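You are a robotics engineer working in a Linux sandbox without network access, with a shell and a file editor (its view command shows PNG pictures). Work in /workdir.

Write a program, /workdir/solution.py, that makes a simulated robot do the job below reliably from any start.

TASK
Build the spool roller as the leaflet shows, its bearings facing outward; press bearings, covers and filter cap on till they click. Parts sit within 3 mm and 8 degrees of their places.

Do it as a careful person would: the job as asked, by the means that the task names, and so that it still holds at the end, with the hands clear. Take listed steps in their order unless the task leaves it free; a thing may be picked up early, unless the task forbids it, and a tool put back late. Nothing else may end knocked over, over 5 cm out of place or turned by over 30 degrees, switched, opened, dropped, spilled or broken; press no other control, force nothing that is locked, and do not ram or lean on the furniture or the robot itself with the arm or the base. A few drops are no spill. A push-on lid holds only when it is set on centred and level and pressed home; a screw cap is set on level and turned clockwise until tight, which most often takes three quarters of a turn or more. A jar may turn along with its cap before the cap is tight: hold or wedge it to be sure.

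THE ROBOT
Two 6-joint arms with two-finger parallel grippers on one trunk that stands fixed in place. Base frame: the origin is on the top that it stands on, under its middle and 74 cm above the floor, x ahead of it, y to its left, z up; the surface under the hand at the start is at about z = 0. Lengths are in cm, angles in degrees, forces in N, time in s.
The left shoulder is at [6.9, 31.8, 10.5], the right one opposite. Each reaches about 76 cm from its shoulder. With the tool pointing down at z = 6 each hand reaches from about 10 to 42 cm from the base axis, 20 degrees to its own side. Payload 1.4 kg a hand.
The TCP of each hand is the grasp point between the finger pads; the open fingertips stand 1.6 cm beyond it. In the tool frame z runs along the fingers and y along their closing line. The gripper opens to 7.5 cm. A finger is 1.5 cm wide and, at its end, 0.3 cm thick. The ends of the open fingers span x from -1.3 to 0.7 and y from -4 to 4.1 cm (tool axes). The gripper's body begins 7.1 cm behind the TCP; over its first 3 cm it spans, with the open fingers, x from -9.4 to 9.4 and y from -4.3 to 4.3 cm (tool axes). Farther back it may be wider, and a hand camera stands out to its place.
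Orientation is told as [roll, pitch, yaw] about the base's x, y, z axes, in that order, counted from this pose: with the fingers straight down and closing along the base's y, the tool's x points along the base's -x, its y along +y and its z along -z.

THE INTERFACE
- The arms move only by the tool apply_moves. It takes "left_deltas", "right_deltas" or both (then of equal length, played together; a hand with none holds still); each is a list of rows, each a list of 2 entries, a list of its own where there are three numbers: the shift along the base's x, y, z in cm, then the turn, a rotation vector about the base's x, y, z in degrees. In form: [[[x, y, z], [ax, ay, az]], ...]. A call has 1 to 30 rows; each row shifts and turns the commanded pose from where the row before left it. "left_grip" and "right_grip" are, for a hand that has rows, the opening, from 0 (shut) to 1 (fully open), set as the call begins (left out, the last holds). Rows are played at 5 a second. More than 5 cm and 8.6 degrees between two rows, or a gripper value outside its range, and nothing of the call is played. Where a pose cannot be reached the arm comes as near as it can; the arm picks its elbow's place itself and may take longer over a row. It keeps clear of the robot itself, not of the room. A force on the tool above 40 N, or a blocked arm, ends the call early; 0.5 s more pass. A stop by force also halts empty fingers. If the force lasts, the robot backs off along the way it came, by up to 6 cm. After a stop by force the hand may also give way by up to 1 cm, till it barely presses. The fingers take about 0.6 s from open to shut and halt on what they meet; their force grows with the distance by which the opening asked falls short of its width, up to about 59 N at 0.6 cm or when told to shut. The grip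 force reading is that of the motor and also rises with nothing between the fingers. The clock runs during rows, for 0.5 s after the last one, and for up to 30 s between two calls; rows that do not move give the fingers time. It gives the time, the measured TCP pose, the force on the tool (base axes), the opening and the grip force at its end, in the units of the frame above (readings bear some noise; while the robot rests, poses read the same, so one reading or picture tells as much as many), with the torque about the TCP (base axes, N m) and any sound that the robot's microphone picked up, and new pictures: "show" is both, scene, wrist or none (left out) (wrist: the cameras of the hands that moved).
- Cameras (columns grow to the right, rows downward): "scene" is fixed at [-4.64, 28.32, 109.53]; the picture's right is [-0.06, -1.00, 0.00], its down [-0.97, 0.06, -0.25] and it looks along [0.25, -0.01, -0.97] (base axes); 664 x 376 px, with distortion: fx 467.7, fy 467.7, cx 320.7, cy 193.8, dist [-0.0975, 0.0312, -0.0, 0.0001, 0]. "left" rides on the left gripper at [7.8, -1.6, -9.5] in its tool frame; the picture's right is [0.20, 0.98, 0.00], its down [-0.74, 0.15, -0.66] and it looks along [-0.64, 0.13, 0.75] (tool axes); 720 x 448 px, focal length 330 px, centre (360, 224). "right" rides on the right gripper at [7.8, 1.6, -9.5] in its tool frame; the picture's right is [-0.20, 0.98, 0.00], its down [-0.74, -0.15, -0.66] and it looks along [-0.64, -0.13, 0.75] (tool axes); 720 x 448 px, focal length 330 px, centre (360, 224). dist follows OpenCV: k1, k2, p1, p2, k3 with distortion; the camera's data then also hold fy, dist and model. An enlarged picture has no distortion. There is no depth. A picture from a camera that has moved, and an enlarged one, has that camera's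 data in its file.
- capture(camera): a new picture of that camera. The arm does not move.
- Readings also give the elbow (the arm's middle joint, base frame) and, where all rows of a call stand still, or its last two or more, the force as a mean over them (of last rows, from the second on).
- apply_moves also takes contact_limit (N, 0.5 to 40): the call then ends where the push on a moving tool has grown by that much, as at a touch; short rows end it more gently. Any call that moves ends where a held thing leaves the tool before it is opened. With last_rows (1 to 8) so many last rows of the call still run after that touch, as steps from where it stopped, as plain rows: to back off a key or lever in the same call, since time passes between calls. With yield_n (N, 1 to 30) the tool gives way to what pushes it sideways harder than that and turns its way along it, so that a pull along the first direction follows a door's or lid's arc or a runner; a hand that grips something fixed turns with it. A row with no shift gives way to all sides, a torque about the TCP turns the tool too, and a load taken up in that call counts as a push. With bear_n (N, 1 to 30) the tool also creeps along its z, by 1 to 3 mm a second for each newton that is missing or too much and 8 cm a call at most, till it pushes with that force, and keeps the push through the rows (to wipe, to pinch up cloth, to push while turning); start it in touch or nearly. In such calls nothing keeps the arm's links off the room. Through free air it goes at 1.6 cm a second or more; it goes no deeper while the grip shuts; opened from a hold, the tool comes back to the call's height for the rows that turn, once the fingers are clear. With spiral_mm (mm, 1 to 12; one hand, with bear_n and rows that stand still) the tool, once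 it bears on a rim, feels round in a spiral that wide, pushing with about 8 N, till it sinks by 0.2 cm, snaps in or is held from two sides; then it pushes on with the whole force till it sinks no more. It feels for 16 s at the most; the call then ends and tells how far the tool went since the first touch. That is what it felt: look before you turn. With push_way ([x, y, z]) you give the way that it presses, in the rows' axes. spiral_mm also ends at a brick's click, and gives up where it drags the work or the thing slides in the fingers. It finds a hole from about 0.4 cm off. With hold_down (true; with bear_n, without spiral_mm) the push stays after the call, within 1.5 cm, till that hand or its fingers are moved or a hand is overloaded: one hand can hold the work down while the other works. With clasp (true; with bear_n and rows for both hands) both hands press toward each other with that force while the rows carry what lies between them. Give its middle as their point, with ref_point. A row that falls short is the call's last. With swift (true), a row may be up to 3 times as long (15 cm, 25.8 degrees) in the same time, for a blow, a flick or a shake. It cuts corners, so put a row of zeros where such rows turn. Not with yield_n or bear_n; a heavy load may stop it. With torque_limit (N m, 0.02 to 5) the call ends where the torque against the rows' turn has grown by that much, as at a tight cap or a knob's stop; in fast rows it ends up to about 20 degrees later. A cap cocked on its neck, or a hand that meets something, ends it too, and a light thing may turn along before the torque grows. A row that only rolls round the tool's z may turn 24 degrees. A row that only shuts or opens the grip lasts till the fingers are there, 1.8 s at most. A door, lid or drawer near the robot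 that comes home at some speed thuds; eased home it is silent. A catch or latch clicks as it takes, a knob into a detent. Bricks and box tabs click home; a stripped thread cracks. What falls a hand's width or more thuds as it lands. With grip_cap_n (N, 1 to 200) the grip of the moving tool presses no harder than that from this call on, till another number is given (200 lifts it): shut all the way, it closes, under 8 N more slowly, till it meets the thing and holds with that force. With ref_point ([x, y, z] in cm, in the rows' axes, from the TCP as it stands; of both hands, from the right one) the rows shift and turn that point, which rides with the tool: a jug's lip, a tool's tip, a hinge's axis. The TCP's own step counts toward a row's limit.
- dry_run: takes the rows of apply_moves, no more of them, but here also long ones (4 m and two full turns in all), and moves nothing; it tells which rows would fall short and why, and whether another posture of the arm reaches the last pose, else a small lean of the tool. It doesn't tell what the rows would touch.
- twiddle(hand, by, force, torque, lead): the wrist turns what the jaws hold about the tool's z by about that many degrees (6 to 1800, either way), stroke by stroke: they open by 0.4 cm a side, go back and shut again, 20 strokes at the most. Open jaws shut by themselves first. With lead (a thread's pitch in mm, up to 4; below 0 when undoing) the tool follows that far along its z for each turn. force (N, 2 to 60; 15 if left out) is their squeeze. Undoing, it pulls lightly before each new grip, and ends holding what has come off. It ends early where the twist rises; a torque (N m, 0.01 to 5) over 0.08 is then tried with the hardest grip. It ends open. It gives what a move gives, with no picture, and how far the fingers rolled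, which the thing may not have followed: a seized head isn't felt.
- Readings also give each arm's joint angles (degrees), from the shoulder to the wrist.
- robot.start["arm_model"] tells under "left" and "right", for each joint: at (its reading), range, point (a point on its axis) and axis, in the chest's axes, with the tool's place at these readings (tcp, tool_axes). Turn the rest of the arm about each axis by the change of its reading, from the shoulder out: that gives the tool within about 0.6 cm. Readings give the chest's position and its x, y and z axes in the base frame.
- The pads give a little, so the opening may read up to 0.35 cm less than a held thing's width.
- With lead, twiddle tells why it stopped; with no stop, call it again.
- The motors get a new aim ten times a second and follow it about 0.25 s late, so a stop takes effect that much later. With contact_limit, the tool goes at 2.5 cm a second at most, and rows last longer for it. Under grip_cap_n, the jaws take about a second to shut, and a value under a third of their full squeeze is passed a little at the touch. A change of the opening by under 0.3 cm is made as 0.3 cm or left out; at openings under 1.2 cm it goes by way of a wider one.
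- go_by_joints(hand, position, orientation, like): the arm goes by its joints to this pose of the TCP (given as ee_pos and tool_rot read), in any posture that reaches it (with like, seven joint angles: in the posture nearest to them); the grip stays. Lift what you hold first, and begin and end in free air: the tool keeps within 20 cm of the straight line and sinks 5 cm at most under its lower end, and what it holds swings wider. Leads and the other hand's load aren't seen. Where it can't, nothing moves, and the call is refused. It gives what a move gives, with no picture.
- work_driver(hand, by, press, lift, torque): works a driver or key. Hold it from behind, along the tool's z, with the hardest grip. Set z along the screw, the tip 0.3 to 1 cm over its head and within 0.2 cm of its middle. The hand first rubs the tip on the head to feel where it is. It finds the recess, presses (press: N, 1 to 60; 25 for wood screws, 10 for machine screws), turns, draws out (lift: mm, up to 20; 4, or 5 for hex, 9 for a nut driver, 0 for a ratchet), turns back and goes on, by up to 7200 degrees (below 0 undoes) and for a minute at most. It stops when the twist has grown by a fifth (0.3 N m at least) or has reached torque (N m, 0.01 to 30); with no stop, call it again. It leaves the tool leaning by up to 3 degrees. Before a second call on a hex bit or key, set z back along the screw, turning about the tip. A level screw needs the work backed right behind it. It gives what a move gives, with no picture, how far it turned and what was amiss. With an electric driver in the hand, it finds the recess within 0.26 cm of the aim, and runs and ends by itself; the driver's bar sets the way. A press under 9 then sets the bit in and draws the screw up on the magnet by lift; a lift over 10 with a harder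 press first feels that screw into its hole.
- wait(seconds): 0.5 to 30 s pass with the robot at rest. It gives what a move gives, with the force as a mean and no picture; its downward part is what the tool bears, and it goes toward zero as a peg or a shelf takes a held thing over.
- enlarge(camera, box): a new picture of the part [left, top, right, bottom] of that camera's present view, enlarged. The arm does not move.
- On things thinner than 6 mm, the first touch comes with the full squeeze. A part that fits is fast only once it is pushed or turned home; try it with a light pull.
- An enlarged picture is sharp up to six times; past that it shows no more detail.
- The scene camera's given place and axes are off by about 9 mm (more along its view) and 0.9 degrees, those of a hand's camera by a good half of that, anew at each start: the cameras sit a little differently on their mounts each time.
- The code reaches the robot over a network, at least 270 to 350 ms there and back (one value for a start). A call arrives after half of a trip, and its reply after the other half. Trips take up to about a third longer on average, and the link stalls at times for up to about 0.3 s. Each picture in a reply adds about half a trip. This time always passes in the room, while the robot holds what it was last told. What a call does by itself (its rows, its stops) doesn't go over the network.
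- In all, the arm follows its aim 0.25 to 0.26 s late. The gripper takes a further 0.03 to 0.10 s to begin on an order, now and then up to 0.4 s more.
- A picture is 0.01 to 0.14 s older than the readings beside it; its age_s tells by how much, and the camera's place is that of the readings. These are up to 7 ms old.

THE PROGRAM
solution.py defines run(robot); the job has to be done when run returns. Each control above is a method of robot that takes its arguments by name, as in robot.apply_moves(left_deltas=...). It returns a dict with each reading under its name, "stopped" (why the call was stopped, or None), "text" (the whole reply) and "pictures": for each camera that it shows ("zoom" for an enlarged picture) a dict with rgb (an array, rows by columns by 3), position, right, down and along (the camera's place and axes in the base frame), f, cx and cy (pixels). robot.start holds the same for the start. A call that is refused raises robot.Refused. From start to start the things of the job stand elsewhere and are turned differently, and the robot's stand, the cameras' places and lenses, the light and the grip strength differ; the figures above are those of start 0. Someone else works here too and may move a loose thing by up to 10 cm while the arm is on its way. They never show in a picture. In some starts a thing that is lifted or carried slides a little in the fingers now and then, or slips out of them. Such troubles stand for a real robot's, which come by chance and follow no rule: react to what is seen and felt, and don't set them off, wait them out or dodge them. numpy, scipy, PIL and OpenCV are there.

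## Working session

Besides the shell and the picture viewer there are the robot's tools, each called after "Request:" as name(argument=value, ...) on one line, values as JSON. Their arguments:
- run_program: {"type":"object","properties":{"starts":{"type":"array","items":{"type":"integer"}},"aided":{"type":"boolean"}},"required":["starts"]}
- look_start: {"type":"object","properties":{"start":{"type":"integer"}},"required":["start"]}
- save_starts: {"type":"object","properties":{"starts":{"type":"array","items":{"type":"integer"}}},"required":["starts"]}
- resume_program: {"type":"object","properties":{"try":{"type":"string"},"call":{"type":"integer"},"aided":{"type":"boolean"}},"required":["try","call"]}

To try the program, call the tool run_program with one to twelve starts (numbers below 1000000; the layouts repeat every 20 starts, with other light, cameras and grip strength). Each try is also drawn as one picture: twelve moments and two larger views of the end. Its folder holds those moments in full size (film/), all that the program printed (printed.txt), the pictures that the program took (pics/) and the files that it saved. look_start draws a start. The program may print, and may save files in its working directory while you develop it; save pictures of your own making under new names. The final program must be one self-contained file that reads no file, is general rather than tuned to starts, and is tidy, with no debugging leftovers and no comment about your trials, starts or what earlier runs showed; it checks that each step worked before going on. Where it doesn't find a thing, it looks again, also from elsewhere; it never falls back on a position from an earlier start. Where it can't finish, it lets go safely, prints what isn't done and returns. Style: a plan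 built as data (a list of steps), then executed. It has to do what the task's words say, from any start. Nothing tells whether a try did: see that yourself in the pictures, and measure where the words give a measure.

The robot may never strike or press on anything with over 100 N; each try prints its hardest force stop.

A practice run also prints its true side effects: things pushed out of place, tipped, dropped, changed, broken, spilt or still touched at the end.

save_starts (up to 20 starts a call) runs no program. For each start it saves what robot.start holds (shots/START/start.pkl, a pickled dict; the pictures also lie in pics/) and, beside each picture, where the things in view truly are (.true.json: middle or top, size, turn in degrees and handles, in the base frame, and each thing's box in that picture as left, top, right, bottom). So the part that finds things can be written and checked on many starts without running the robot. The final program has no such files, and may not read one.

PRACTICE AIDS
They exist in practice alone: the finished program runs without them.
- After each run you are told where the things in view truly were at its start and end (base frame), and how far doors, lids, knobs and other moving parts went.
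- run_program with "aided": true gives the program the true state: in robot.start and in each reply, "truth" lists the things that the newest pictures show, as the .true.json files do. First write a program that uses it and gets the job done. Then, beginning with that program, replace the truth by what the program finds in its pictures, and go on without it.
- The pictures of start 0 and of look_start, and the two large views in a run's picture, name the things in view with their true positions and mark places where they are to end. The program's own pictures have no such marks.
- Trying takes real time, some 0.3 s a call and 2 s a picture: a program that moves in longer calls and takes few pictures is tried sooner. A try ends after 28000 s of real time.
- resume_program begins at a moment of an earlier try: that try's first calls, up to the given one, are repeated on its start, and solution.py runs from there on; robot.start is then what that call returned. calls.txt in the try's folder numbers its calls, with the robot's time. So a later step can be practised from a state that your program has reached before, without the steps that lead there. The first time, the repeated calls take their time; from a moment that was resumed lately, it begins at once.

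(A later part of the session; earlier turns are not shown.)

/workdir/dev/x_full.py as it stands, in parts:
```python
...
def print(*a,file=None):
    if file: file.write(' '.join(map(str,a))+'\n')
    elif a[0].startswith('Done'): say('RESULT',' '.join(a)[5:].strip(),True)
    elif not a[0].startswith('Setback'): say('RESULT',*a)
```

Request:
run_program(starts=[100,101,102,103,104,105,106,107,108,109])

```text
start 100: the program ran to its end; ended at 1498 s after 829 calls; force stops 0; side effects: none; picture: runs/038_start100/film.png
truly, at the start (base frame, cm): roller cheek middle [20.0, 43.8, 1.8], turned -3.0 degrees; roller cheek middle [35.5, 47.5, 2.6], turned -90.0 degrees; filter cup middle [39.6, 61.3, 2.2], turned 123.0 degrees; felt plug middle [42.1, 49.9, 1.3], turned 112.0 degrees; skate bearing middle [24.3, 9.0, 2.0], turned -90.0 degrees; skate bearing middle [24.3, 3.3, 2.0], turned -90.0 degrees; bearing cover middle [36.6, 6.8, 2.2], turned 95.0 degrees; skate bearing middle [24.3, -2.4, 2.0], turned -90.0 degrees; skate bearing middle [24.3, -8.1, 2.0], turned -90.0 degrees; bearing cover middle [36.4, -10.5, 1.5], turned -22.0 degrees; filter cap middle [33.2, 59.8, 2.0], turned -145.0 degrees; blue shorts middle [43.9, -27.2, 3.2], its own corners (two of the hem, then the upper outer ends) [[39.9, -32.0, 0.1], [50.9, -30.1, 0.1], [52.6, -32.3, 2.6], [39.6, -36.3, 0.5]], the middle of its top edge [52.4, -28.0, 4.5], 19% lying open; cheek board middle [30.8, 51.5, 0.8], turned -90.0 degrees; yellow t-shirt middle [42.9, 77.6, 3.5], its own corners (two of the hem, then the upper outer ends) [[36.9, 75.2, 0.1], [42.0, 79.9, 0.1], [53.5, 76.5, 0.1], [45.4, 73.7, 0.1]], the middle of its top edge [44.5, 75.5, 7.7], 17% lying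 open; bearing board middle [30.8, 0.5, 1.0], turned -90.0 degrees; roller base middle [28.8, 26.0, 2.3], turned -90.0 degrees
truly, at the end (base frame, cm): roller cheek middle [25.7, 28.8, 3.4], turned -90.0 degrees; roller cheek middle [32.0, 28.8, 3.4], turned 90.0 degrees; filter cup middle [28.9, 19.1, 5.0], turned 164.0 degrees; felt plug middle [28.9, 19.1, 6.2], turned -33.0 degrees; skate bearing middle [32.1, 24.3, 4.2], turned -92.0 degrees; skate bearing middle [25.6, 24.3, 4.2], turned 128.0 degrees; bearing cover middle [24.6, 28.8, 4.1], turned -90.0 degrees; skate bearing middle [25.6, 33.3, 4.2], turned -115.0 degrees; skate bearing middle [32.1, 33.3, 4.2], turned -88.0 degrees; bearing cover middle [33.1, 28.8, 4.1], turned 90.0 degrees; filter cap middle [28.9, 19.1, 6.9], turned 72.0 degrees; roller base middle [28.8, 26.0, 2.3], turned -90.0 degrees; cheek board middle [30.8, 51.5, 0.8], turned -90.0 degrees; blue shorts middle [43.9, -27.2, 3.2], its own corners (two of the hem, then the upper outer ends) [[39.9, -32.0, 0.1], [50.9, -30.1, 0.1], [52.6, -32.3, 2.6], [39.6, -36.3, 0.5]], the middle of its top edge [52.4, -28.0, 4.5], 19% lying open; bearing board middle [30.8, 0.5, 1.0], turned -90.0 degrees; roller leaflet middle [57.0, 30.9, 13.3], turned -88.0 degrees
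Done: near cheek
Done: far cheek
Done: first near bearing
Done: second near bearing
Done: near cover
Done: first far bearing
Setback: the bearing slipped out of the left hand
Done: second far bearing
Done: far cover
Done: filter cup
Done: felt plug
Done: filter cap
The spool roller is built.

start 101: the program ran to its end; ended at 1701 s after 952 calls; force stops 0; side effects: none; picture: runs/038_start101/film.png
truly, at the start (base frame, cm): roller cheek middle [25.0, 34.1, 2.4], turned -154.0 degrees; roller cheek middle [41.5, 35.0, 1.9], turned 18.0 degrees; filter cup middle [32.4, 57.3, 1.4], turned 2.0 degrees; felt plug middle [43.8, 50.9, 1.0], turned 89.0 degrees; skate bearing middle [25.0, -0.9, 2.0], turned -93.0 degrees; skate bearing middle [24.7, -6.6, 2.0], turned -93.0 degrees; bearing cover middle [39.2, -11.3, 1.9], turned -17.0 degrees; skate bearing middle [24.4, -12.3, 2.0], turned -93.0 degrees; skate bearing middle [24.0, -18.0, 2.0], turned -93.0 degrees; bearing cover middle [37.3, -19.9, 1.5], turned 174.0 degrees; filter cap middle [23.0, 43.2, 2.0], turned -39.0 degrees; blue shorts middle [43.9, -37.2, 3.2], its own corners (two of the hem, then the upper outer ends) [[39.9, -42.0, 0.1], [50.9, -40.1, 0.1], [52.6, -42.3, 2.5], [39.6, -46.3, 0.5]], the middle of its top edge [52.4, -38.0, 4.5], 19% lying open; bearing board middle [31.0, -9.8, 1.0], turned -93.0 degrees; yellow t-shirt middle [42.9, 67.6, 3.5], its own corners (two of the hem, then the upper outer ends) [[36.9, 65.2, 0.1], [42.0, 69.9, 0.1], [53.5, 66.5, 0.1], [45.4, 63.7, 0.1]], the middle of its top edge [44.5, 65.5, 7.7], 17% lying open; cheek board middle [30.9, 41.6, 0.8], turned -91.0 degrees
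truly, at the end (base frame, cm): roller cheek middle [26.1, 18.8, 3.4], turned -89.0 degrees; roller cheek middle [32.4, 18.8, 3.4], turned 91.0 degrees; filter cup middle [29.3, 9.2, 5.0], turned 19.0 degrees; felt plug middle [29.3, 9.2, 6.2], turned -59.0 degrees; skate bearing middle [26.0, 14.3, 4.2], turned 95.0 degrees; skate bearing middle [25.9, 23.3, 4.2], turned -95.0 degrees; bearing cover middle [25.0, 18.8, 4.1], turned -89.0 degrees; skate bearing middle [32.5, 14.3, 4.2], turned -84.0 degrees; skate bearing middle [32.4, 23.3, 4.2], turned -84.0 degrees; bearing cover middle [33.5, 18.9, 4.1], turned 91.0 degrees; filter cap middle [29.3, 9.2, 6.9], turned -128.0 degrees; cheek board middle [30.9, 41.6, 0.8], turned -91.0 degrees; bearing board middle [31.0, -9.8, 1.0], turned -93.0 degrees; roller base middle [29.3, 16.0, 2.3], turned -89.0 degrees; blue shorts middle [43.9, -37.2, 3.2], its own corners (two of the hem, then the upper outer ends) [[39.9, -42.0, 0.1], [50.9, -40.1, 0.1], [52.6, -42.3, 2.5], [39.6, -46.3, 0.5]], the middle of its top edge [52.4, -38.0, 4.5], 19% lying open; yellow t-shirt middle [42.8, 67.5, 3.3], its own corners (two of the hem, then the upper outer ends) [[36.9, 65.2, 0.1], [42.0, 69.9, 0.1], [53.5, 66.5, 0.2], [45.4, 63.7, 0.1]], the middle of its top edge [44.2, 64.7, 7.3], 17% lying open
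Done: near cheek
Done: far cheek
Done: first near bearing
Done: second near bearing
Done: near cover
Done: first far bearing
Done: second far bearing
Done: far cover
Setback: the left hand does not get to the cup
Done: filter cup
Setback: the right camera does not show the plug in the other hand
Setback: the right hand does not get to the plug
Setback: the right hand fell short
Done: felt plug
Done: filter cap
The spool roller is built.

start 102: the program ran to its end; ended at 1447 s after 850 calls; force stops 0; side effects: none; picture: runs/038_start102/film.png
truly, at the start (base frame, cm): roller cheek middle [25.4, 43.3, 2.6], turned -93.0 degrees; roller cheek middle [40.8, 41.5, 1.7], turned -95.0 degrees; filter cup middle [39.1, 58.9, 2.2], turned 140.0 degrees; skate bearing middle [24.5, 3.2, 2.0], turned -91.0 degrees; skate bearing middle [24.4, -2.5, 2.0], turned -91.0 degrees; bearing cover middle [35.0, 2.0, 2.0], turned -36.0 degrees; skate bearing middle [24.4, -8.2, 2.0], turned -91.0 degrees; skate bearing middle [24.3, -13.9, 2.0], turned -91.0 degrees; bearing cover middle [36.0, -14.9, 1.5], turned 157.0 degrees; blue shorts middle [43.9, -32.2, 3.2], its own corners (two of the hem, then the upper outer ends) [[39.9, -37.0, 0.1], [50.9, -35.1, 0.1], [52.6, -37.3, 2.6], [39.6, -41.3, 0.5]], the middle of its top edge [52.4, -33.0, 4.5], 19% lying open; roller base middle [28.8, 21.0, 2.3], turned -90.0 degrees; roller leaflet middle [56.9, 18.0, 13.3], turned -96.0 degrees; cheek board middle [30.3, 47.0, 0.8], turned -93.0 degrees; bearing board middle [30.9, -5.4, 1.0], turned -91.0 degrees; yellow t-shirt middle [42.9, 72.6, 3.5], its own corners (two of the hem, then the upper outer ends) [[36.9, 70.2, 0.1], [42.0, 74.9, 0.1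], [53.5, 71.5, 0.1], [45.4, 68.7, 0.1]], the middle of its top edge [44.5, 70.5, 7.7], 17% lying open
truly, at the end (base frame, cm): roller cheek middle [25.8, 23.8, 3.4], turned -90.0 degrees; roller cheek middle [32.1, 23.8, 3.4], turned 90.0 degrees; filter cup middle [29.0, 14.1, 5.0], turned -42.0 degrees; felt plug middle [29.0, 14.0, 6.2], turned -91.0 degrees; skate bearing middle [25.7, 19.3, 4.2], turned -95.0 degrees; skate bearing middle [25.7, 28.3, 4.2], turned 99.0 degrees; bearing cover middle [24.7, 23.8, 4.1], turned 90.0 degrees; skate bearing middle [32.2, 19.3, 4.2], turned -7.0 degrees; skate bearing middle [32.2, 28.3, 4.2], turned -88.0 degrees; bearing cover middle [33.2, 23.8, 4.1], turned 90.0 degrees; filter cap middle [29.0, 14.1, 6.9], turned 98.0 degrees; cheek board middle [30.3, 47.0, 0.8], turned -93.0 degrees; roller base middle [28.9, 21.0, 2.3], turned -90.0 degrees; blue shorts middle [43.9, -32.2, 3.2], its own corners (two of the hem, then the upper outer ends) [[39.9, -37.0, 0.1], [50.9, -35.1, 0.1], [52.6, -37.3, 2.6], [39.6, -41.3, 0.5]], the middle of its top edge [52.4, -33.0, 4.5], 19% lying open; bearing board middle [30.9, -5.4, 1.0], turned -90.0 degrees; roller leaflet middle [56.9, 18.0, 13.3], turned -96.0 degrees
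truly, parts that move: alarm battery cover turns from 0 (shut) to 120 (open) degrees: 0 at the start, 0 to 0 on the way, 0 at the end
Done: near cheek
Done: far cheek
Done: first near bearing
Done: second near bearing
Done: near cover
Done: first far bearing
Done: second far bearing
Setback: the right hand does not get to the cover
Done: far cover
Done: filter cup
Done: felt plug
Done: filter cap
The spool roller is built.

start 103: the program ran to its end; ended at 1339 s after 734 calls; force stops 0; side effects: none; picture: runs/038_start103/film.png
truly, at the start (base frame, cm): roller cheek middle [22.4, 52.6, 1.8], turned 0.0 degrees; roller cheek middle [38.6, 46.0, 2.5], turned -49.0 degrees; filter cup middle [36.8, 60.0, 2.2], turned -90.0 degrees; felt plug middle [21.6, 46.2, 2.1], turned 171.0 degrees; skate bearing middle [24.3, 7.6, 2.0], turned -91.0 degrees; skate bearing middle [24.2, 1.9, 2.0], turned -91.0 degrees; bearing cover middle [30.2, -9.4, 1.5], turned -115.0 degrees; skate bearing middle [24.1, -3.8, 2.0], turned -91.0 degrees; skate bearing middle [24.0, -9.5, 2.0], turned -91.0 degrees; bearing cover middle [41.9, 4.6, 1.7], turned 171.0 degrees; filter cap middle [27.3, 63.5, 2.0], turned -16.0 degrees; blue shorts middle [43.9, -27.2, 3.2], its own corners (two of the hem, then the upper outer ends) [[39.9, -32.0, 0.1], [50.9, -30.1, 0.1], [52.6, -32.3, 2.6], [39.6, -36.3, 0.5]], the middle of its top edge [52.4, -28.0, 4.5], 19% lying open; cheek board middle [30.8, 51.5, 0.8], turned -90.0 degrees; yellow t-shirt middle [42.9, 77.6, 3.5], its own corners (two of the hem, then the upper outer ends) [[36.9, 75.2, 0.1], [42.0, 79.9, 0.1], [53.5, 76.5, 0.1], [45.4, 73.7, 0.1]], the middle of its top edge [44.5, 75.5, 7.7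], 17% lying open; bearing board middle [30.6, -1.0, 1.0], turned -91.0 degrees; roller base middle [28.8, 26.0, 2.3], turned -90.0 degrees
truly, at the end (base frame, cm): roller cheek middle [32.0, 28.9, 3.4], turned 90.0 degrees; roller cheek middle [25.6, 28.8, 3.4], turned -90.0 degrees; filter cup middle [28.8, 19.1, 5.0], turned -66.0 degrees; felt plug middle [28.8, 19.1, 6.2], turned 23.0 degrees; skate bearing middle [32.1, 24.4, 4.2], turned 92.0 degrees; skate bearing middle [25.6, 24.3, 4.2], turned -97.0 degrees; bearing cover middle [24.5, 28.8, 4.1], turned 90.0 degrees; skate bearing middle [25.5, 33.3, 4.2], turned -94.0 degrees; skate bearing middle [32.0, 33.4, 4.2], turned 92.0 degrees; bearing cover middle [33.1, 28.9, 4.1], turned 90.0 degrees; filter cap middle [28.8, 19.1, 6.9], turned 163.0 degrees; roller base middle [28.8, 26.0, 2.3], turned -90.0 degrees; cheek board middle [30.8, 51.5, 0.8], turned -90.0 degrees; blue shorts middle [43.9, -27.2, 3.2], its own corners (two of the hem, then the upper outer ends) [[39.9, -32.0, 0.1], [50.9, -30.1, 0.1], [52.6, -32.3, 2.6], [39.6, -36.3, 0.5]], the middle of its top edge [52.4, -28.0, 4.5], 19% lying open; bearing board middle [30.6, -1.0, 1.0], turned -91.0 degrees; roller leaflet middle [60.3, 27.5, 13.3], turned -90.0 degrees
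Done: near cheek
Setback: the cheek slipped out of the right hand
Done: far cheek
Done: first near bearing
Done: second near bearing
Done: near cover
Done: first far bearing
Done: second far bearing
Done: far cover
Done: filter cup
Done: felt plug
Done: filter cap
The spool roller is built.

start 104: the program ran to its end; ended at 1590 s after 923 calls; force stops 0; side effects: none; picture: runs/038_start104/film.png
truly, at the start (base frame, cm): roller cheek middle [25.9, 37.6, 2.6], turned -90.0 degrees; roller cheek middle [35.4, 37.6, 2.6], turned -90.0 degrees; filter cup middle [43.7, 33.5, 1.4], turned 89.0 degrees; felt plug middle [37.3, 48.1, 2.1], turned 150.0 degrees; skate bearing middle [23.9, -0.3, 2.0], turned -90.0 degrees; skate bearing middle [23.9, -6.0, 2.0], turned -90.0 degrees; bearing cover middle [33.0, -18.8, 1.5], turned -163.0 degrees; skate bearing middle [23.9, -11.7, 2.0], turned -90.0 degrees; skate bearing middle [23.9, -17.4, 2.0], turned -90.0 degrees; bearing cover middle [42.1, 2.7, 1.1], turned -67.0 degrees; filter cap middle [41.4, 53.3, 1.7], turned 26.0 degrees; blue shorts middle [43.9, -37.2, 3.2], its own corners (two of the hem, then the upper outer ends) [[39.9, -42.0, 0.1], [50.9, -40.1, 0.1], [52.6, -42.3, 2.6], [39.6, -46.3, 0.5]], the middle of its top edge [52.4, -38.0, 4.5], 19% lying open; cheek board middle [30.6, 41.6, 0.8], turned -90.0 degrees; roller leaflet middle [57.7, 22.8, 13.3], turned -89.0 degrees; roller base middle [28.8, 16.0, 2.3], turned -90.0 degrees; bearing board middle [30.4, -8.8, 1.0], turned -90.0 degrees
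truly, at the end (base frame, cm): roller cheek middle [25.7, 18.8, 3.4], turned -90.0 degrees; roller cheek middle [32.0, 18.8, 3.4], turned 90.0 degrees; filter cup middle [28.8, 9.1, 5.0], turned -157.0 degrees; felt plug middle [28.8, 9.2, 6.2], turned 142.0 degrees; skate bearing middle [25.6, 14.3, 4.2], turned 93.0 degrees; skate bearing middle [25.6, 23.3, 4.2], turned -95.0 degrees; bearing cover middle [33.1, 18.8, 4.1], turned -90.0 degrees; skate bearing middle [32.1, 14.3, 4.2], turned -85.0 degrees; skate bearing middle [32.1, 23.3, 4.2], turned -92.0 degrees; bearing cover middle [24.6, 18.8, 4.1], turned 90.0 degrees; filter cap middle [28.8, 9.1, 6.9], turned -66.0 degrees; cheek board middle [30.6, 41.6, 0.8], turned -90.0 degrees; bearing board middle [30.3, -8.8, 1.0], turned -90.0 degrees; roller base middle [28.9, 16.0, 2.3], turned -90.0 degrees; blue shorts middle [43.9, -37.2, 3.2], its own corners (two of the hem, then the upper outer ends) [[39.9, -42.0, 0.1], [50.9, -40.1, 0.1], [52.6, -42.3, 2.6], [39.6, -46.3, 0.5]], the middle of its top edge [52.4, -38.0, 4.5], 19% lying open; roller leaflet middle [57.7, 22.8, 13.3], turned -89.0 degrees
Done: near cheek
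Setback: the left hand fell short
Setback: the left hand fell short
Setback: the left hand fell short
Done: far cheek
Done: first near bearing
Done: second near bearing
Setback: the cover slipped out of the left hand
Done: near cover
Done: first far bearing
Done: second far bearing
Done: far cover
Done: filter cup
Done: felt plug
Done: filter cap
The spool roller is built.

start 105: the program ran to its end; ended at 1341 s after 755 calls; force stops 0; side effects: none; picture: runs/038_start105/film.png
truly, at the start (base frame, cm): roller cheek middle [20.6, 44.0, 1.9], turned 152.0 degrees; roller cheek middle [36.3, 42.2, 2.6], turned -91.0 degrees; filter cup middle [37.7, 54.3, 2.2], turned -32.0 degrees; skate bearing middle [24.3, 4.0, 2.0], turned -90.0 degrees; skate bearing middle [24.3, -1.7, 2.0], turned -90.0 degrees; bearing cover middle [34.4, 1.5, 2.2], turned 147.0 degrees; skate bearing middle [24.3, -7.4, 2.0], turned -90.0 degrees; skate bearing middle [24.3, -13.1, 2.0], turned -90.0 degrees; bearing cover middle [39.2, -12.5, 1.5], turned 131.0 degrees; filter cap middle [32.3, 59.1, 2.0], turned -1.0 degrees; blue shorts middle [43.9, -32.2, 3.2], its own corners (two of the hem, then the upper outer ends) [[39.9, -37.0, 0.1], [50.9, -35.1, 0.1], [52.6, -37.3, 2.6], [39.6, -41.3, 0.5]], the middle of its top edge [52.4, -33.0, 4.5], 19% lying open; roller leaflet middle [56.6, 25.9, 13.3], turned -86.0 degrees; roller base middle [28.8, 21.0, 2.3], turned -90.0 degrees; cheek board middle [30.5, 46.6, 0.8], turned -86.0 degrees; bearing board middle [30.8, -4.5, 1.0], turned -90.0 degrees; yellow t-shirt middle [42.9, 72.6, 3.5], its own corners (two of the hem, then the upper outer ends) [[36.9, 70.2, 0.1], [42.0, 74.9, 0.1], [53.5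, 71.5, 0.1], [45.4, 68.7, 0.1]], the middle of its top edge [44.5, 70.5, 7.7], 17% lying open
truly, at the end (base frame, cm): roller cheek middle [31.9, 23.8, 3.4], turned 90.0 degrees; roller cheek middle [25.6, 23.8, 3.4], turned -90.0 degrees; filter cup middle [28.8, 14.1, 5.0], turned 0.0 degrees; felt plug middle [28.8, 14.1, 6.2], turned -51.0 degrees; skate bearing middle [25.5, 19.3, 4.2], turned -97.0 degrees; skate bearing middle [25.5, 28.3, 4.2], turned 97.0 degrees; bearing cover middle [24.5, 23.8, 4.1], turned -90.0 degrees; skate bearing middle [32.0, 19.3, 4.2], turned -44.0 degrees; skate bearing middle [31.9, 28.3, 4.2], turned -37.0 degrees; bearing cover middle [33.0, 23.8, 4.1], turned 90.0 degrees; filter cap middle [28.8, 14.1, 6.9], turned -121.0 degrees; cheek board middle [30.5, 46.6, 0.8], turned -86.0 degrees; roller base middle [28.7, 21.0, 2.3], turned -90.0 degrees; blue shorts middle [43.9, -32.2, 3.2], its own corners (two of the hem, then the upper outer ends) [[39.9, -37.0, 0.1], [50.9, -35.1, 0.1], [52.6, -37.3, 2.6], [39.6, -41.3, 0.5]], the middle of its top edge [52.4, -33.0, 4.5], 19% lying open; bearing board middle [30.8, -4.5, 1.0], turned -90.0 degrees; roller leaflet middle [56.6, 25.9, 13.3], turned -86.0 degrees
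Done: near cheek
Done: far cheek
Done: first near bearing
Done: second near bearing
Done: near cover
Done: first far bearing
Done: second far bearing
Done: far cover
Done: filter cup
Done: felt plug
Done: filter cap
The spool roller is built.

start 106: the program ran to its end; ended at 1410 s after 769 calls; force stops 0; side effects: none; picture: runs/038_start106/film.png
truly, at the start (base frame, cm): roller cheek middle [22.5, 32.7, 1.8], turned -1.0 degrees; roller cheek middle [35.8, 39.4, 2.6], turned 60.0 degrees; filter cup middle [40.5, 49.3, 2.2], turned 6.0 degrees; felt plug middle [24.0, 41.9, 2.1], turned 1.0 degrees; skate bearing middle [24.3, -1.0, 2.0], turned -90.0 degrees; skate bearing middle [24.3, -6.7, 2.0], turned -90.0 degrees; bearing cover middle [36.5, -12.3, 1.9], turned 144.0 degrees; skate bearing middle [24.3, -12.4, 2.0], turned -90.0 degrees; skate bearing middle [24.3, -18.1, 2.0], turned -90.0 degrees; bearing cover middle [32.9, -20.8, 1.5], turned -178.0 degrees; filter cap middle [29.1, 55.3, 1.7], turned -142.0 degrees; blue shorts middle [43.9, -37.2, 3.2], its own corners (two of the hem, then the upper outer ends) [[39.9, -42.0, 0.1], [50.9, -40.1, 0.1], [52.6, -42.3, 2.6], [39.6, -46.3, 0.5]], the middle of its top edge [52.4, -38.0, 4.5], 19% lying open; cheek board middle [30.8, 41.7, 0.8], turned -91.0 degrees; roller leaflet middle [55.7, 18.9, 13.3], turned -81.0 degrees; roller base middle [28.8, 16.0, 2.3], turned -90.0 degrees; bearing board middle [30.8, -9.5, 1.0], turned -90.0 degrees
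truly, at the end (base frame, cm): roller cheek middle [25.6, 18.8, 3.4], turned -90.0 degrees; roller cheek middle [31.9, 18.8, 3.4], turned 90.0 degrees; filter cup middle [28.8, 9.1, 5.0], turned 6.0 degrees; felt plug middle [28.8, 9.0, 6.2], turned -30.0 degrees; skate bearing middle [25.5, 14.3, 4.2], turned 96.0 degrees; skate bearing middle [25.5, 23.3, 4.2], turned -134.0 degrees; bearing cover middle [24.5, 18.8, 4.1], turned -90.0 degrees; skate bearing middle [32.0, 14.3, 4.2], turned 84.0 degrees; skate bearing middle [32.0, 23.3, 4.2], turned 84.0 degrees; bearing cover middle [33.0, 18.8, 4.1], turned 90.0 degrees; filter cap middle [28.8, 9.1, 6.9], turned 74.0 degrees; cheek board middle [30.8, 41.7, 0.8], turned -91.0 degrees; bearing board middle [30.8, -9.5, 1.0], turned -90.0 degrees; roller base middle [28.8, 16.0, 2.3], turned -90.0 degrees; blue shorts middle [43.9, -37.2, 3.2], its own corners (two of the hem, then the upper outer ends) [[39.9, -42.0, 0.1], [50.9, -40.1, 0.1], [52.6, -42.3, 2.6], [39.6, -46.3, 0.5]], the middle of its top edge [52.4, -38.0, 4.5], 19% lying open; roller leaflet middle [55.7, 18.9, 13.3], turned -81.0 degrees
Setback: the cheek is not where it was
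Done: near cheek
Done: far cheek
Done: first near bearing
Done: second near bearing
Done: near cover
Done: first far bearing
Done: second far bearing
Done: far cover
Done: filter cup
Done: felt plug
Done: filter cap
The spool roller is built.

start 107: the program ran to its end; ended at 1497 s after 866 calls; force stops 0; side effects: none; picture: runs/038_start107/film.png
truly, at the start (base frame, cm): roller cheek middle [26.5, 38.0, 2.6], turned -89.0 degrees; roller cheek middle [38.6, 40.4, 2.6], turned -152.0 degrees; filter cup middle [35.8, 57.4, 1.4], turned -179.0 degrees; felt plug middle [18.7, 44.3, 1.0], turned 88.0 degrees; skate bearing middle [24.3, -1.0, 2.0], turned -90.0 degrees; skate bearing middle [24.3, -6.7, 2.0], turned -90.0 degrees; bearing cover middle [37.3, -0.5, 1.5], turned 135.0 degrees; skate bearing middle [24.3, -12.4, 2.0], turned -90.0 degrees; skate bearing middle [24.3, -18.1, 2.0], turned -90.0 degrees; bearing cover middle [41.5, -15.5, 1.3], turned 111.0 degrees; filter cap middle [30.0, 52.9, 2.0], turned 101.0 degrees; blue shorts middle [43.9, -37.2, 3.2], its own corners (two of the hem, then the upper outer ends) [[39.9, -42.0, 0.1], [50.9, -40.1, 0.1], [52.6, -42.3, 2.6], [39.6, -46.3, 0.5]], the middle of its top edge [52.4, -38.0, 4.5], 19% lying open; yellow t-shirt middle [42.9, 67.6, 3.5], its own corners (two of the hem, then the upper outer ends) [[36.9, 65.2, 0.1], [42.0, 69.9, 0.1], [53.5, 66.5, 0.1], [45.4, 63.7, 0.1]], the middle of its top edge [44.5, 65.5, 7.7], 17% lying open; bearing board middle [30.8, -9.5, 1.0], turned -90.0 degrees; cheek board middle [31.1, 42.1, 0.8], turned -89.0 degrees
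truly, at the end (base frame, cm): roller cheek middle [25.6, 18.8, 3.4], turned -90.0 degrees; roller cheek middle [32.0, 18.8, 3.4], turned 90.0 degrees; filter cup middle [28.7, 9.1, 5.0], turned 136.0 degrees; felt plug middle [28.7, 9.1, 6.2], turned -140.0 degrees; skate bearing middle [25.5, 14.3, 4.2], turned -93.0 degrees; skate bearing middle [25.6, 23.3, 4.2], turned -100.0 degrees; bearing cover middle [24.5, 18.8, 4.1], turned 90.0 degrees; skate bearing middle [32.0, 14.3, 4.2], turned -84.0 degrees; skate bearing middle [32.0, 23.3, 4.2], turned -89.0 degrees; bearing cover middle [33.1, 18.8, 4.1], turned 90.0 degrees; filter cap middle [28.7, 9.1, 6.9], turned -46.0 degrees; cheek board middle [31.1, 42.1, 0.8], turned -89.0 degrees; bearing board middle [30.8, -9.6, 1.0], turned -90.0 degrees; roller base middle [28.8, 16.0, 2.3], turned -90.0 degrees; blue shorts middle [43.9, -37.2, 3.2], its own corners (two of the hem, then the upper outer ends) [[39.9, -42.0, 0.1], [50.9, -40.1, 0.1], [52.6, -42.3, 2.6], [39.6, -46.3, 0.5]], the middle of its top edge [52.4, -38.0, 4.5], 19% lying open; roller leaflet middle [59.4, 24.5, 13.3], turned -92.0 degrees
Done: near cheek
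Done: far cheek
Done: first near bearing
Done: second near bearing
Done: near cover
Done: first far bearing
Done: second far bearing
Setback: the cover is not where it was
Done: far cover
Setback: the left camera does not show the cup in the other hand
Done: filter cup
Setback: the left hand does not get to the plug
Done: felt plug
Done: filter cap
The spool roller is built.

start 108: the program ran to its end; ended at 1428 s after 792 calls; force stops 0; side effects: none; picture: runs/038_start108/film.png
truly, at the start (base frame, cm): roller cheek middle [24.9, 45.6, 2.4], turned -79.0 degrees; roller cheek middle [36.0, 50.6, 2.0], turned -128.0 degrees; filter cup middle [33.0, 64.2, 2.2], turned 39.0 degrees; felt plug middle [31.6, 40.4, 2.1], turned -123.0 degrees; skate bearing middle [19.3, 9.0, 2.0], turned -90.0 degrees; skate bearing middle [19.3, 3.3, 2.0], turned -90.0 degrees; bearing cover middle [14.4, 13.4, 1.0], turned 83.0 degrees; skate bearing middle [19.3, -2.4, 2.0], turned -90.0 degrees; skate bearing middle [19.3, -8.1, 2.0], turned -90.0 degrees; bearing cover middle [33.8, -0.2, 2.0], turned -114.0 degrees; filter cap middle [19.5, 60.4, 2.0], turned -90.0 degrees; blue shorts middle [38.9, -27.2, 3.2], its own corners (two of the hem, then the upper outer ends) [[34.9, -32.0, 0.1], [45.9, -30.1, 0.1], [47.6, -32.3, 2.6], [34.6, -36.3, 0.5]], the middle of its top edge [47.4, -28.0, 4.5], 19% lying open; roller leaflet middle [54.6, 29.1, 13.3], turned -92.0 degrees; roller base middle [23.8, 26.0, 2.3], turned -90.0 degrees; cheek board middle [25.7, 51.9, 0.8], turned -90.0 degrees; bearing board middle [25.8, 0.5, 1.0], turned -90.0 degrees
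truly, at the end (base frame, cm): roller cheek middle [20.8, 28.9, 3.4], turned -91.0 degrees; roller cheek middle [27.1, 28.8, 3.4], turned 89.0 degrees; filter cup middle [23.8, 19.1, 5.0], turned -136.0 degrees; felt plug middle [23.8, 19.1, 6.2], turned -149.0 degrees; skate bearing middle [27.2, 24.3, 4.2], turned 89.0 degrees; skate bearing middle [20.7, 24.4, 4.2], turned 130.0 degrees; bearing cover middle [19.7, 28.9, 4.1], turned 89.0 degrees; skate bearing middle [20.8, 33.4, 4.2], turned 96.0 degrees; skate bearing middle [27.2, 33.3, 4.2], turned -89.0 degrees; bearing cover middle [28.2, 28.8, 4.1], turned -91.0 degrees; filter cap middle [23.8, 19.1, 6.9], turned -111.0 degrees; roller base middle [23.9, 26.0, 2.3], turned -91.0 degrees; blue shorts middle [38.9, -27.2, 3.2], its own corners (two of the hem, then the upper outer ends) [[34.9, -32.0, 0.1], [45.9, -30.1, 0.1], [47.6, -32.3, 2.6], [34.6, -36.3, 0.5]], the middle of its top edge [47.4, -28.0, 4.5], 19% lying open; cheek board middle [25.7, 51.9, 0.8], turned -90.0 degrees; bearing board middle [25.8, 0.5, 1.0], turned -90.0 degrees; roller leaflet middle [54.6, 29.1, 13.3], turned -92.0 degrees
Done: near cheek
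Done: far cheek
Done: first near bearing
Done: second near bearing
Done: near cover
Done: first far bearing
Done: second far bearing
Done: far cover
Done: filter cup
Done: felt plug
Done: filter cap
The spool roller is built.

start 109: the program ran to its end; ended at 1679 s after 951 calls; force stops 0; side effects: none; picture: runs/038_start109/film.png
truly, at the start (base frame, cm): roller cheek middle [26.0, 47.5, 2.6], turned -90.0 degrees; roller cheek middle [39.4, 49.2, 2.3], turned 160.0 degrees; filter cup middle [29.9, 66.3, 1.4], turned 112.0 degrees; felt plug middle [36.6, 39.3, 2.1], turned -58.0 degrees; skate bearing middle [24.3, 9.0, 2.0], turned -90.0 degrees; skate bearing middle [24.3, 3.3, 2.0], turned -90.0 degrees; bearing cover middle [38.1, -6.5, 1.5], turned 131.0 degrees; skate bearing middle [24.3, -2.4, 2.0], turned -90.0 degrees; skate bearing middle [24.3, -8.1, 2.0], turned -90.0 degrees; bearing cover middle [38.7, 7.4, 2.1], turned 68.0 degrees; filter cap middle [20.0, 47.5, 1.7], turned 169.0 degrees; blue shorts middle [43.9, -27.2, 3.2], its own corners (two of the hem, then the upper outer ends) [[39.9, -32.0, 0.1], [50.9, -30.1, 0.1], [52.6, -32.3, 2.6], [39.6, -36.3, 0.5]], the middle of its top edge [52.4, -28.0, 4.5], 19% lying open; roller base middle [28.8, 26.0, 2.3], turned -90.0 degrees; roller leaflet middle [59.1, 22.0, 13.3], turned -91.0 degrees; cheek board middle [30.8, 51.5, 0.8], turned -90.0 degrees; bearing board middle [30.8, 0.5, 1.0], turned -90.0 degrees
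truly, at the end (base frame, cm): roller cheek middle [25.9, 28.9, 3.4], turned -92.0 degrees; roller cheek middle [32.2, 28.7, 3.4], turned 88.0 degrees; filter cup middle [28.8, 19.1, 5.0], turned 8.0 degrees; felt plug middle [28.8, 19.0, 6.2], turned 155.0 degrees; skate bearing middle [32.2, 24.2, 4.2], turned 92.0 degrees; skate bearing middle [25.9, 33.4, 4.2], turned -132.0 degrees; bearing cover middle [33.3, 28.6, 4.1], turned -92.0 degrees; skate bearing middle [25.7, 24.4, 4.2], turned -130.0 degrees; skate bearing middle [32.4, 33.2, 4.2], turned -41.0 degrees; bearing cover middle [24.8, 28.9, 4.1], turned 88.0 degrees; filter cap middle [28.8, 19.1, 6.9], turned -10.0 degrees; roller base middle [29.0, 26.0, 2.3], turned -92.0 degrees; cheek board middle [30.8, 51.5, 0.8], turned -90.0 degrees; blue shorts middle [43.9, -27.2, 3.2], its own corners (two of the hem, then the upper outer ends) [[39.9, -32.0, 0.1], [50.9, -30.1, 0.1], [52.6, -32.3, 2.6], [39.6, -36.3, 0.5]], the middle of its top edge [52.4, -28.0, 4.5], 19% lying open; bearing board middle [30.8, 0.4, 1.0], turned -90.0 degrees; roller leaflet middle [59.1, 22.0, 13.3], turned -91.0 degrees
Done: near cheek
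Done: far cheek
Done: first near bearing
Done: second near bearing
Done: near cover
Done: first far bearing
Done: second far bearing
Setback: the far cover has fallen off
Setback: the cover could not be gripped as it lay
Setback: the cover could not be gripped as it lay
Setback: the cover could not be gripped as it lay
Done: far cover
Done: filter cup
Done: felt plug
Done: filter cap
The spool roller is built.
```

```bash
cd /workdir; for d in runs/038_*; do echo "$d: $(grep -c Done: $d/printed.txt) done; $(grep -v Done: $d/printed.txt | tr '\n' '|' | cut -c1-600)"; done
```

```text
runs/038_start100: 11 done; Setback: the bearing slipped out of the left hand|The spool roller is built.|
runs/038_start101: 11 done; Setback: the left hand does not get to the cup|Setback: the right camera does not show the plug in the other hand|Setback: the right hand does not get to the plug|Setback: the right hand fell short|The spool roller is built.|
runs/038_start102: 11 done; Setback: the right hand does not get to the cover|The spool roller is built.|
runs/038_start103: 11 done; Setback: the cheek slipped out of the right hand|The spool roller is built.|
runs/038_start104: 11 done; Setback: the left hand fell short|Setback: the left hand fell short|Setback: the left hand fell short|Setback: the cover slipped out of the left hand|The spool roller is built.|
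runs/038_start105: 11 done; The spool roller is built.|
runs/038_start106: 11 done; Setback: the cheek is not where it was|The spool roller is built.|
runs/038_start107: 11 done; Setback: the cover is not where it was|Setback: the left camera does not show the cup in the other hand|Setback: the left hand does not get to the plug|The spool roller is built.|
runs/038_start108: 11 done; The spool roller is built.|
runs/038_start109: 11 done; Setback: the far cover has fallen off|Setback: the cover could not be gripped as it lay|Setback: the cover could not be gripped as it lay|Setback: the cover could not be gripped as it lay|The spool roller is built.|
```

View /workdir/runs/038_start109/film.png

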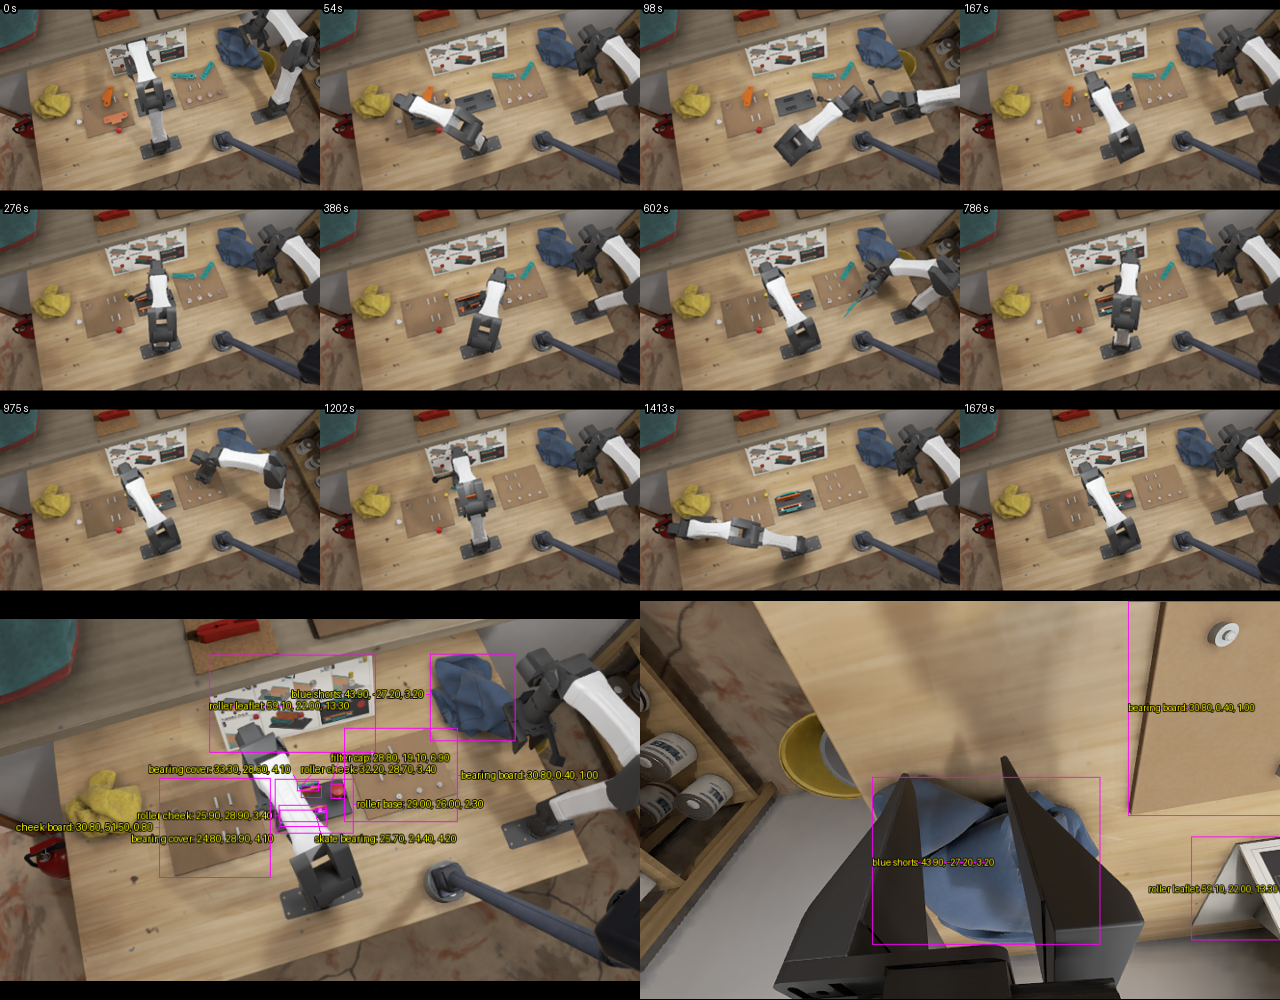

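```bash
cd /workdir; cmp solution.py keep/final038.py && echo same; ls runs/038_start109 runs/038_start109/film; head -5 runs/038_start109/calls.txt
```

```text
same
runs/038_start109:
calls.txt
film
film.png
pics
printed.txt
solution.py

runs/038_start109/film:
00_0s.png
01_54s.png
02_98s.png
03_167s.png
04_276s.png
05_386s.png
06_602s.png
07_786s.png
08_975s.png
09_1202s.png
10_1413s.png
11_1679s.png
1 2.7 s apply_moves
2 3.1 s enlarge
3 4.9 s apply_moves
4 5.3 s capture
5 9.1 s apply_moves
```

```bash
cd /workdir; python3 - <<'E'
import glob,cv2,numpy as np
ims=[]
for s in (100,102,104,106,108,109):
    f=sorted(glob.glob(f'/workdir/runs/038_start{s}/pics/*.png')+glob.glob(f'/workdir/runs/038_start{s}/pics/*.jpg'))
    print(len(f),f[-3:])
    ims.append(cv2.resize(cv2.imread(f[-3])[::-1,::-1],(540,336)))
cv2.imwrite('/tmp/a.png',np.vstack([np.hstack(ims[k:k+2]) for k in (0,2,4)]))
E
```

```text
326 ['/workdir/runs/038_start100/pics/877_left.png', '/workdir/runs/038_start100/pics/879_left.png', '/workdir/runs/038_start100/pics/884_left.png']
326 ['/workdir/runs/038_start102/pics/904_left.png', '/workdir/runs/038_start102/pics/906_left.png', '/workdir/runs/038_start102/pics/908_left.png']
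377 ['/workdir/runs/038_start104/pics/977_left.png', '/workdir/runs/038_start104/pics/979_left.png', '/workdir/runs/038_start104/pics/981_left.png']
302 ['/workdir/runs/038_start106/pics/821_left.png', '/workdir/runs/038_start106/pics/823_left.png', '/workdir/runs/038_start106/pics/825_left.png']
307 ['/workdir/runs/038_start108/pics/842_left.png', '/workdir/runs/038_start108/pics/844_left.png', '/workdir/runs/038_start108/pics/847_left.png']
376 ['/workdir/runs/038_start109/pics/992_left.png', '/workdir/runs/038_start109/pics/996_left.png', '/workdir/runs/038_start109/pics/998_left.png']
```

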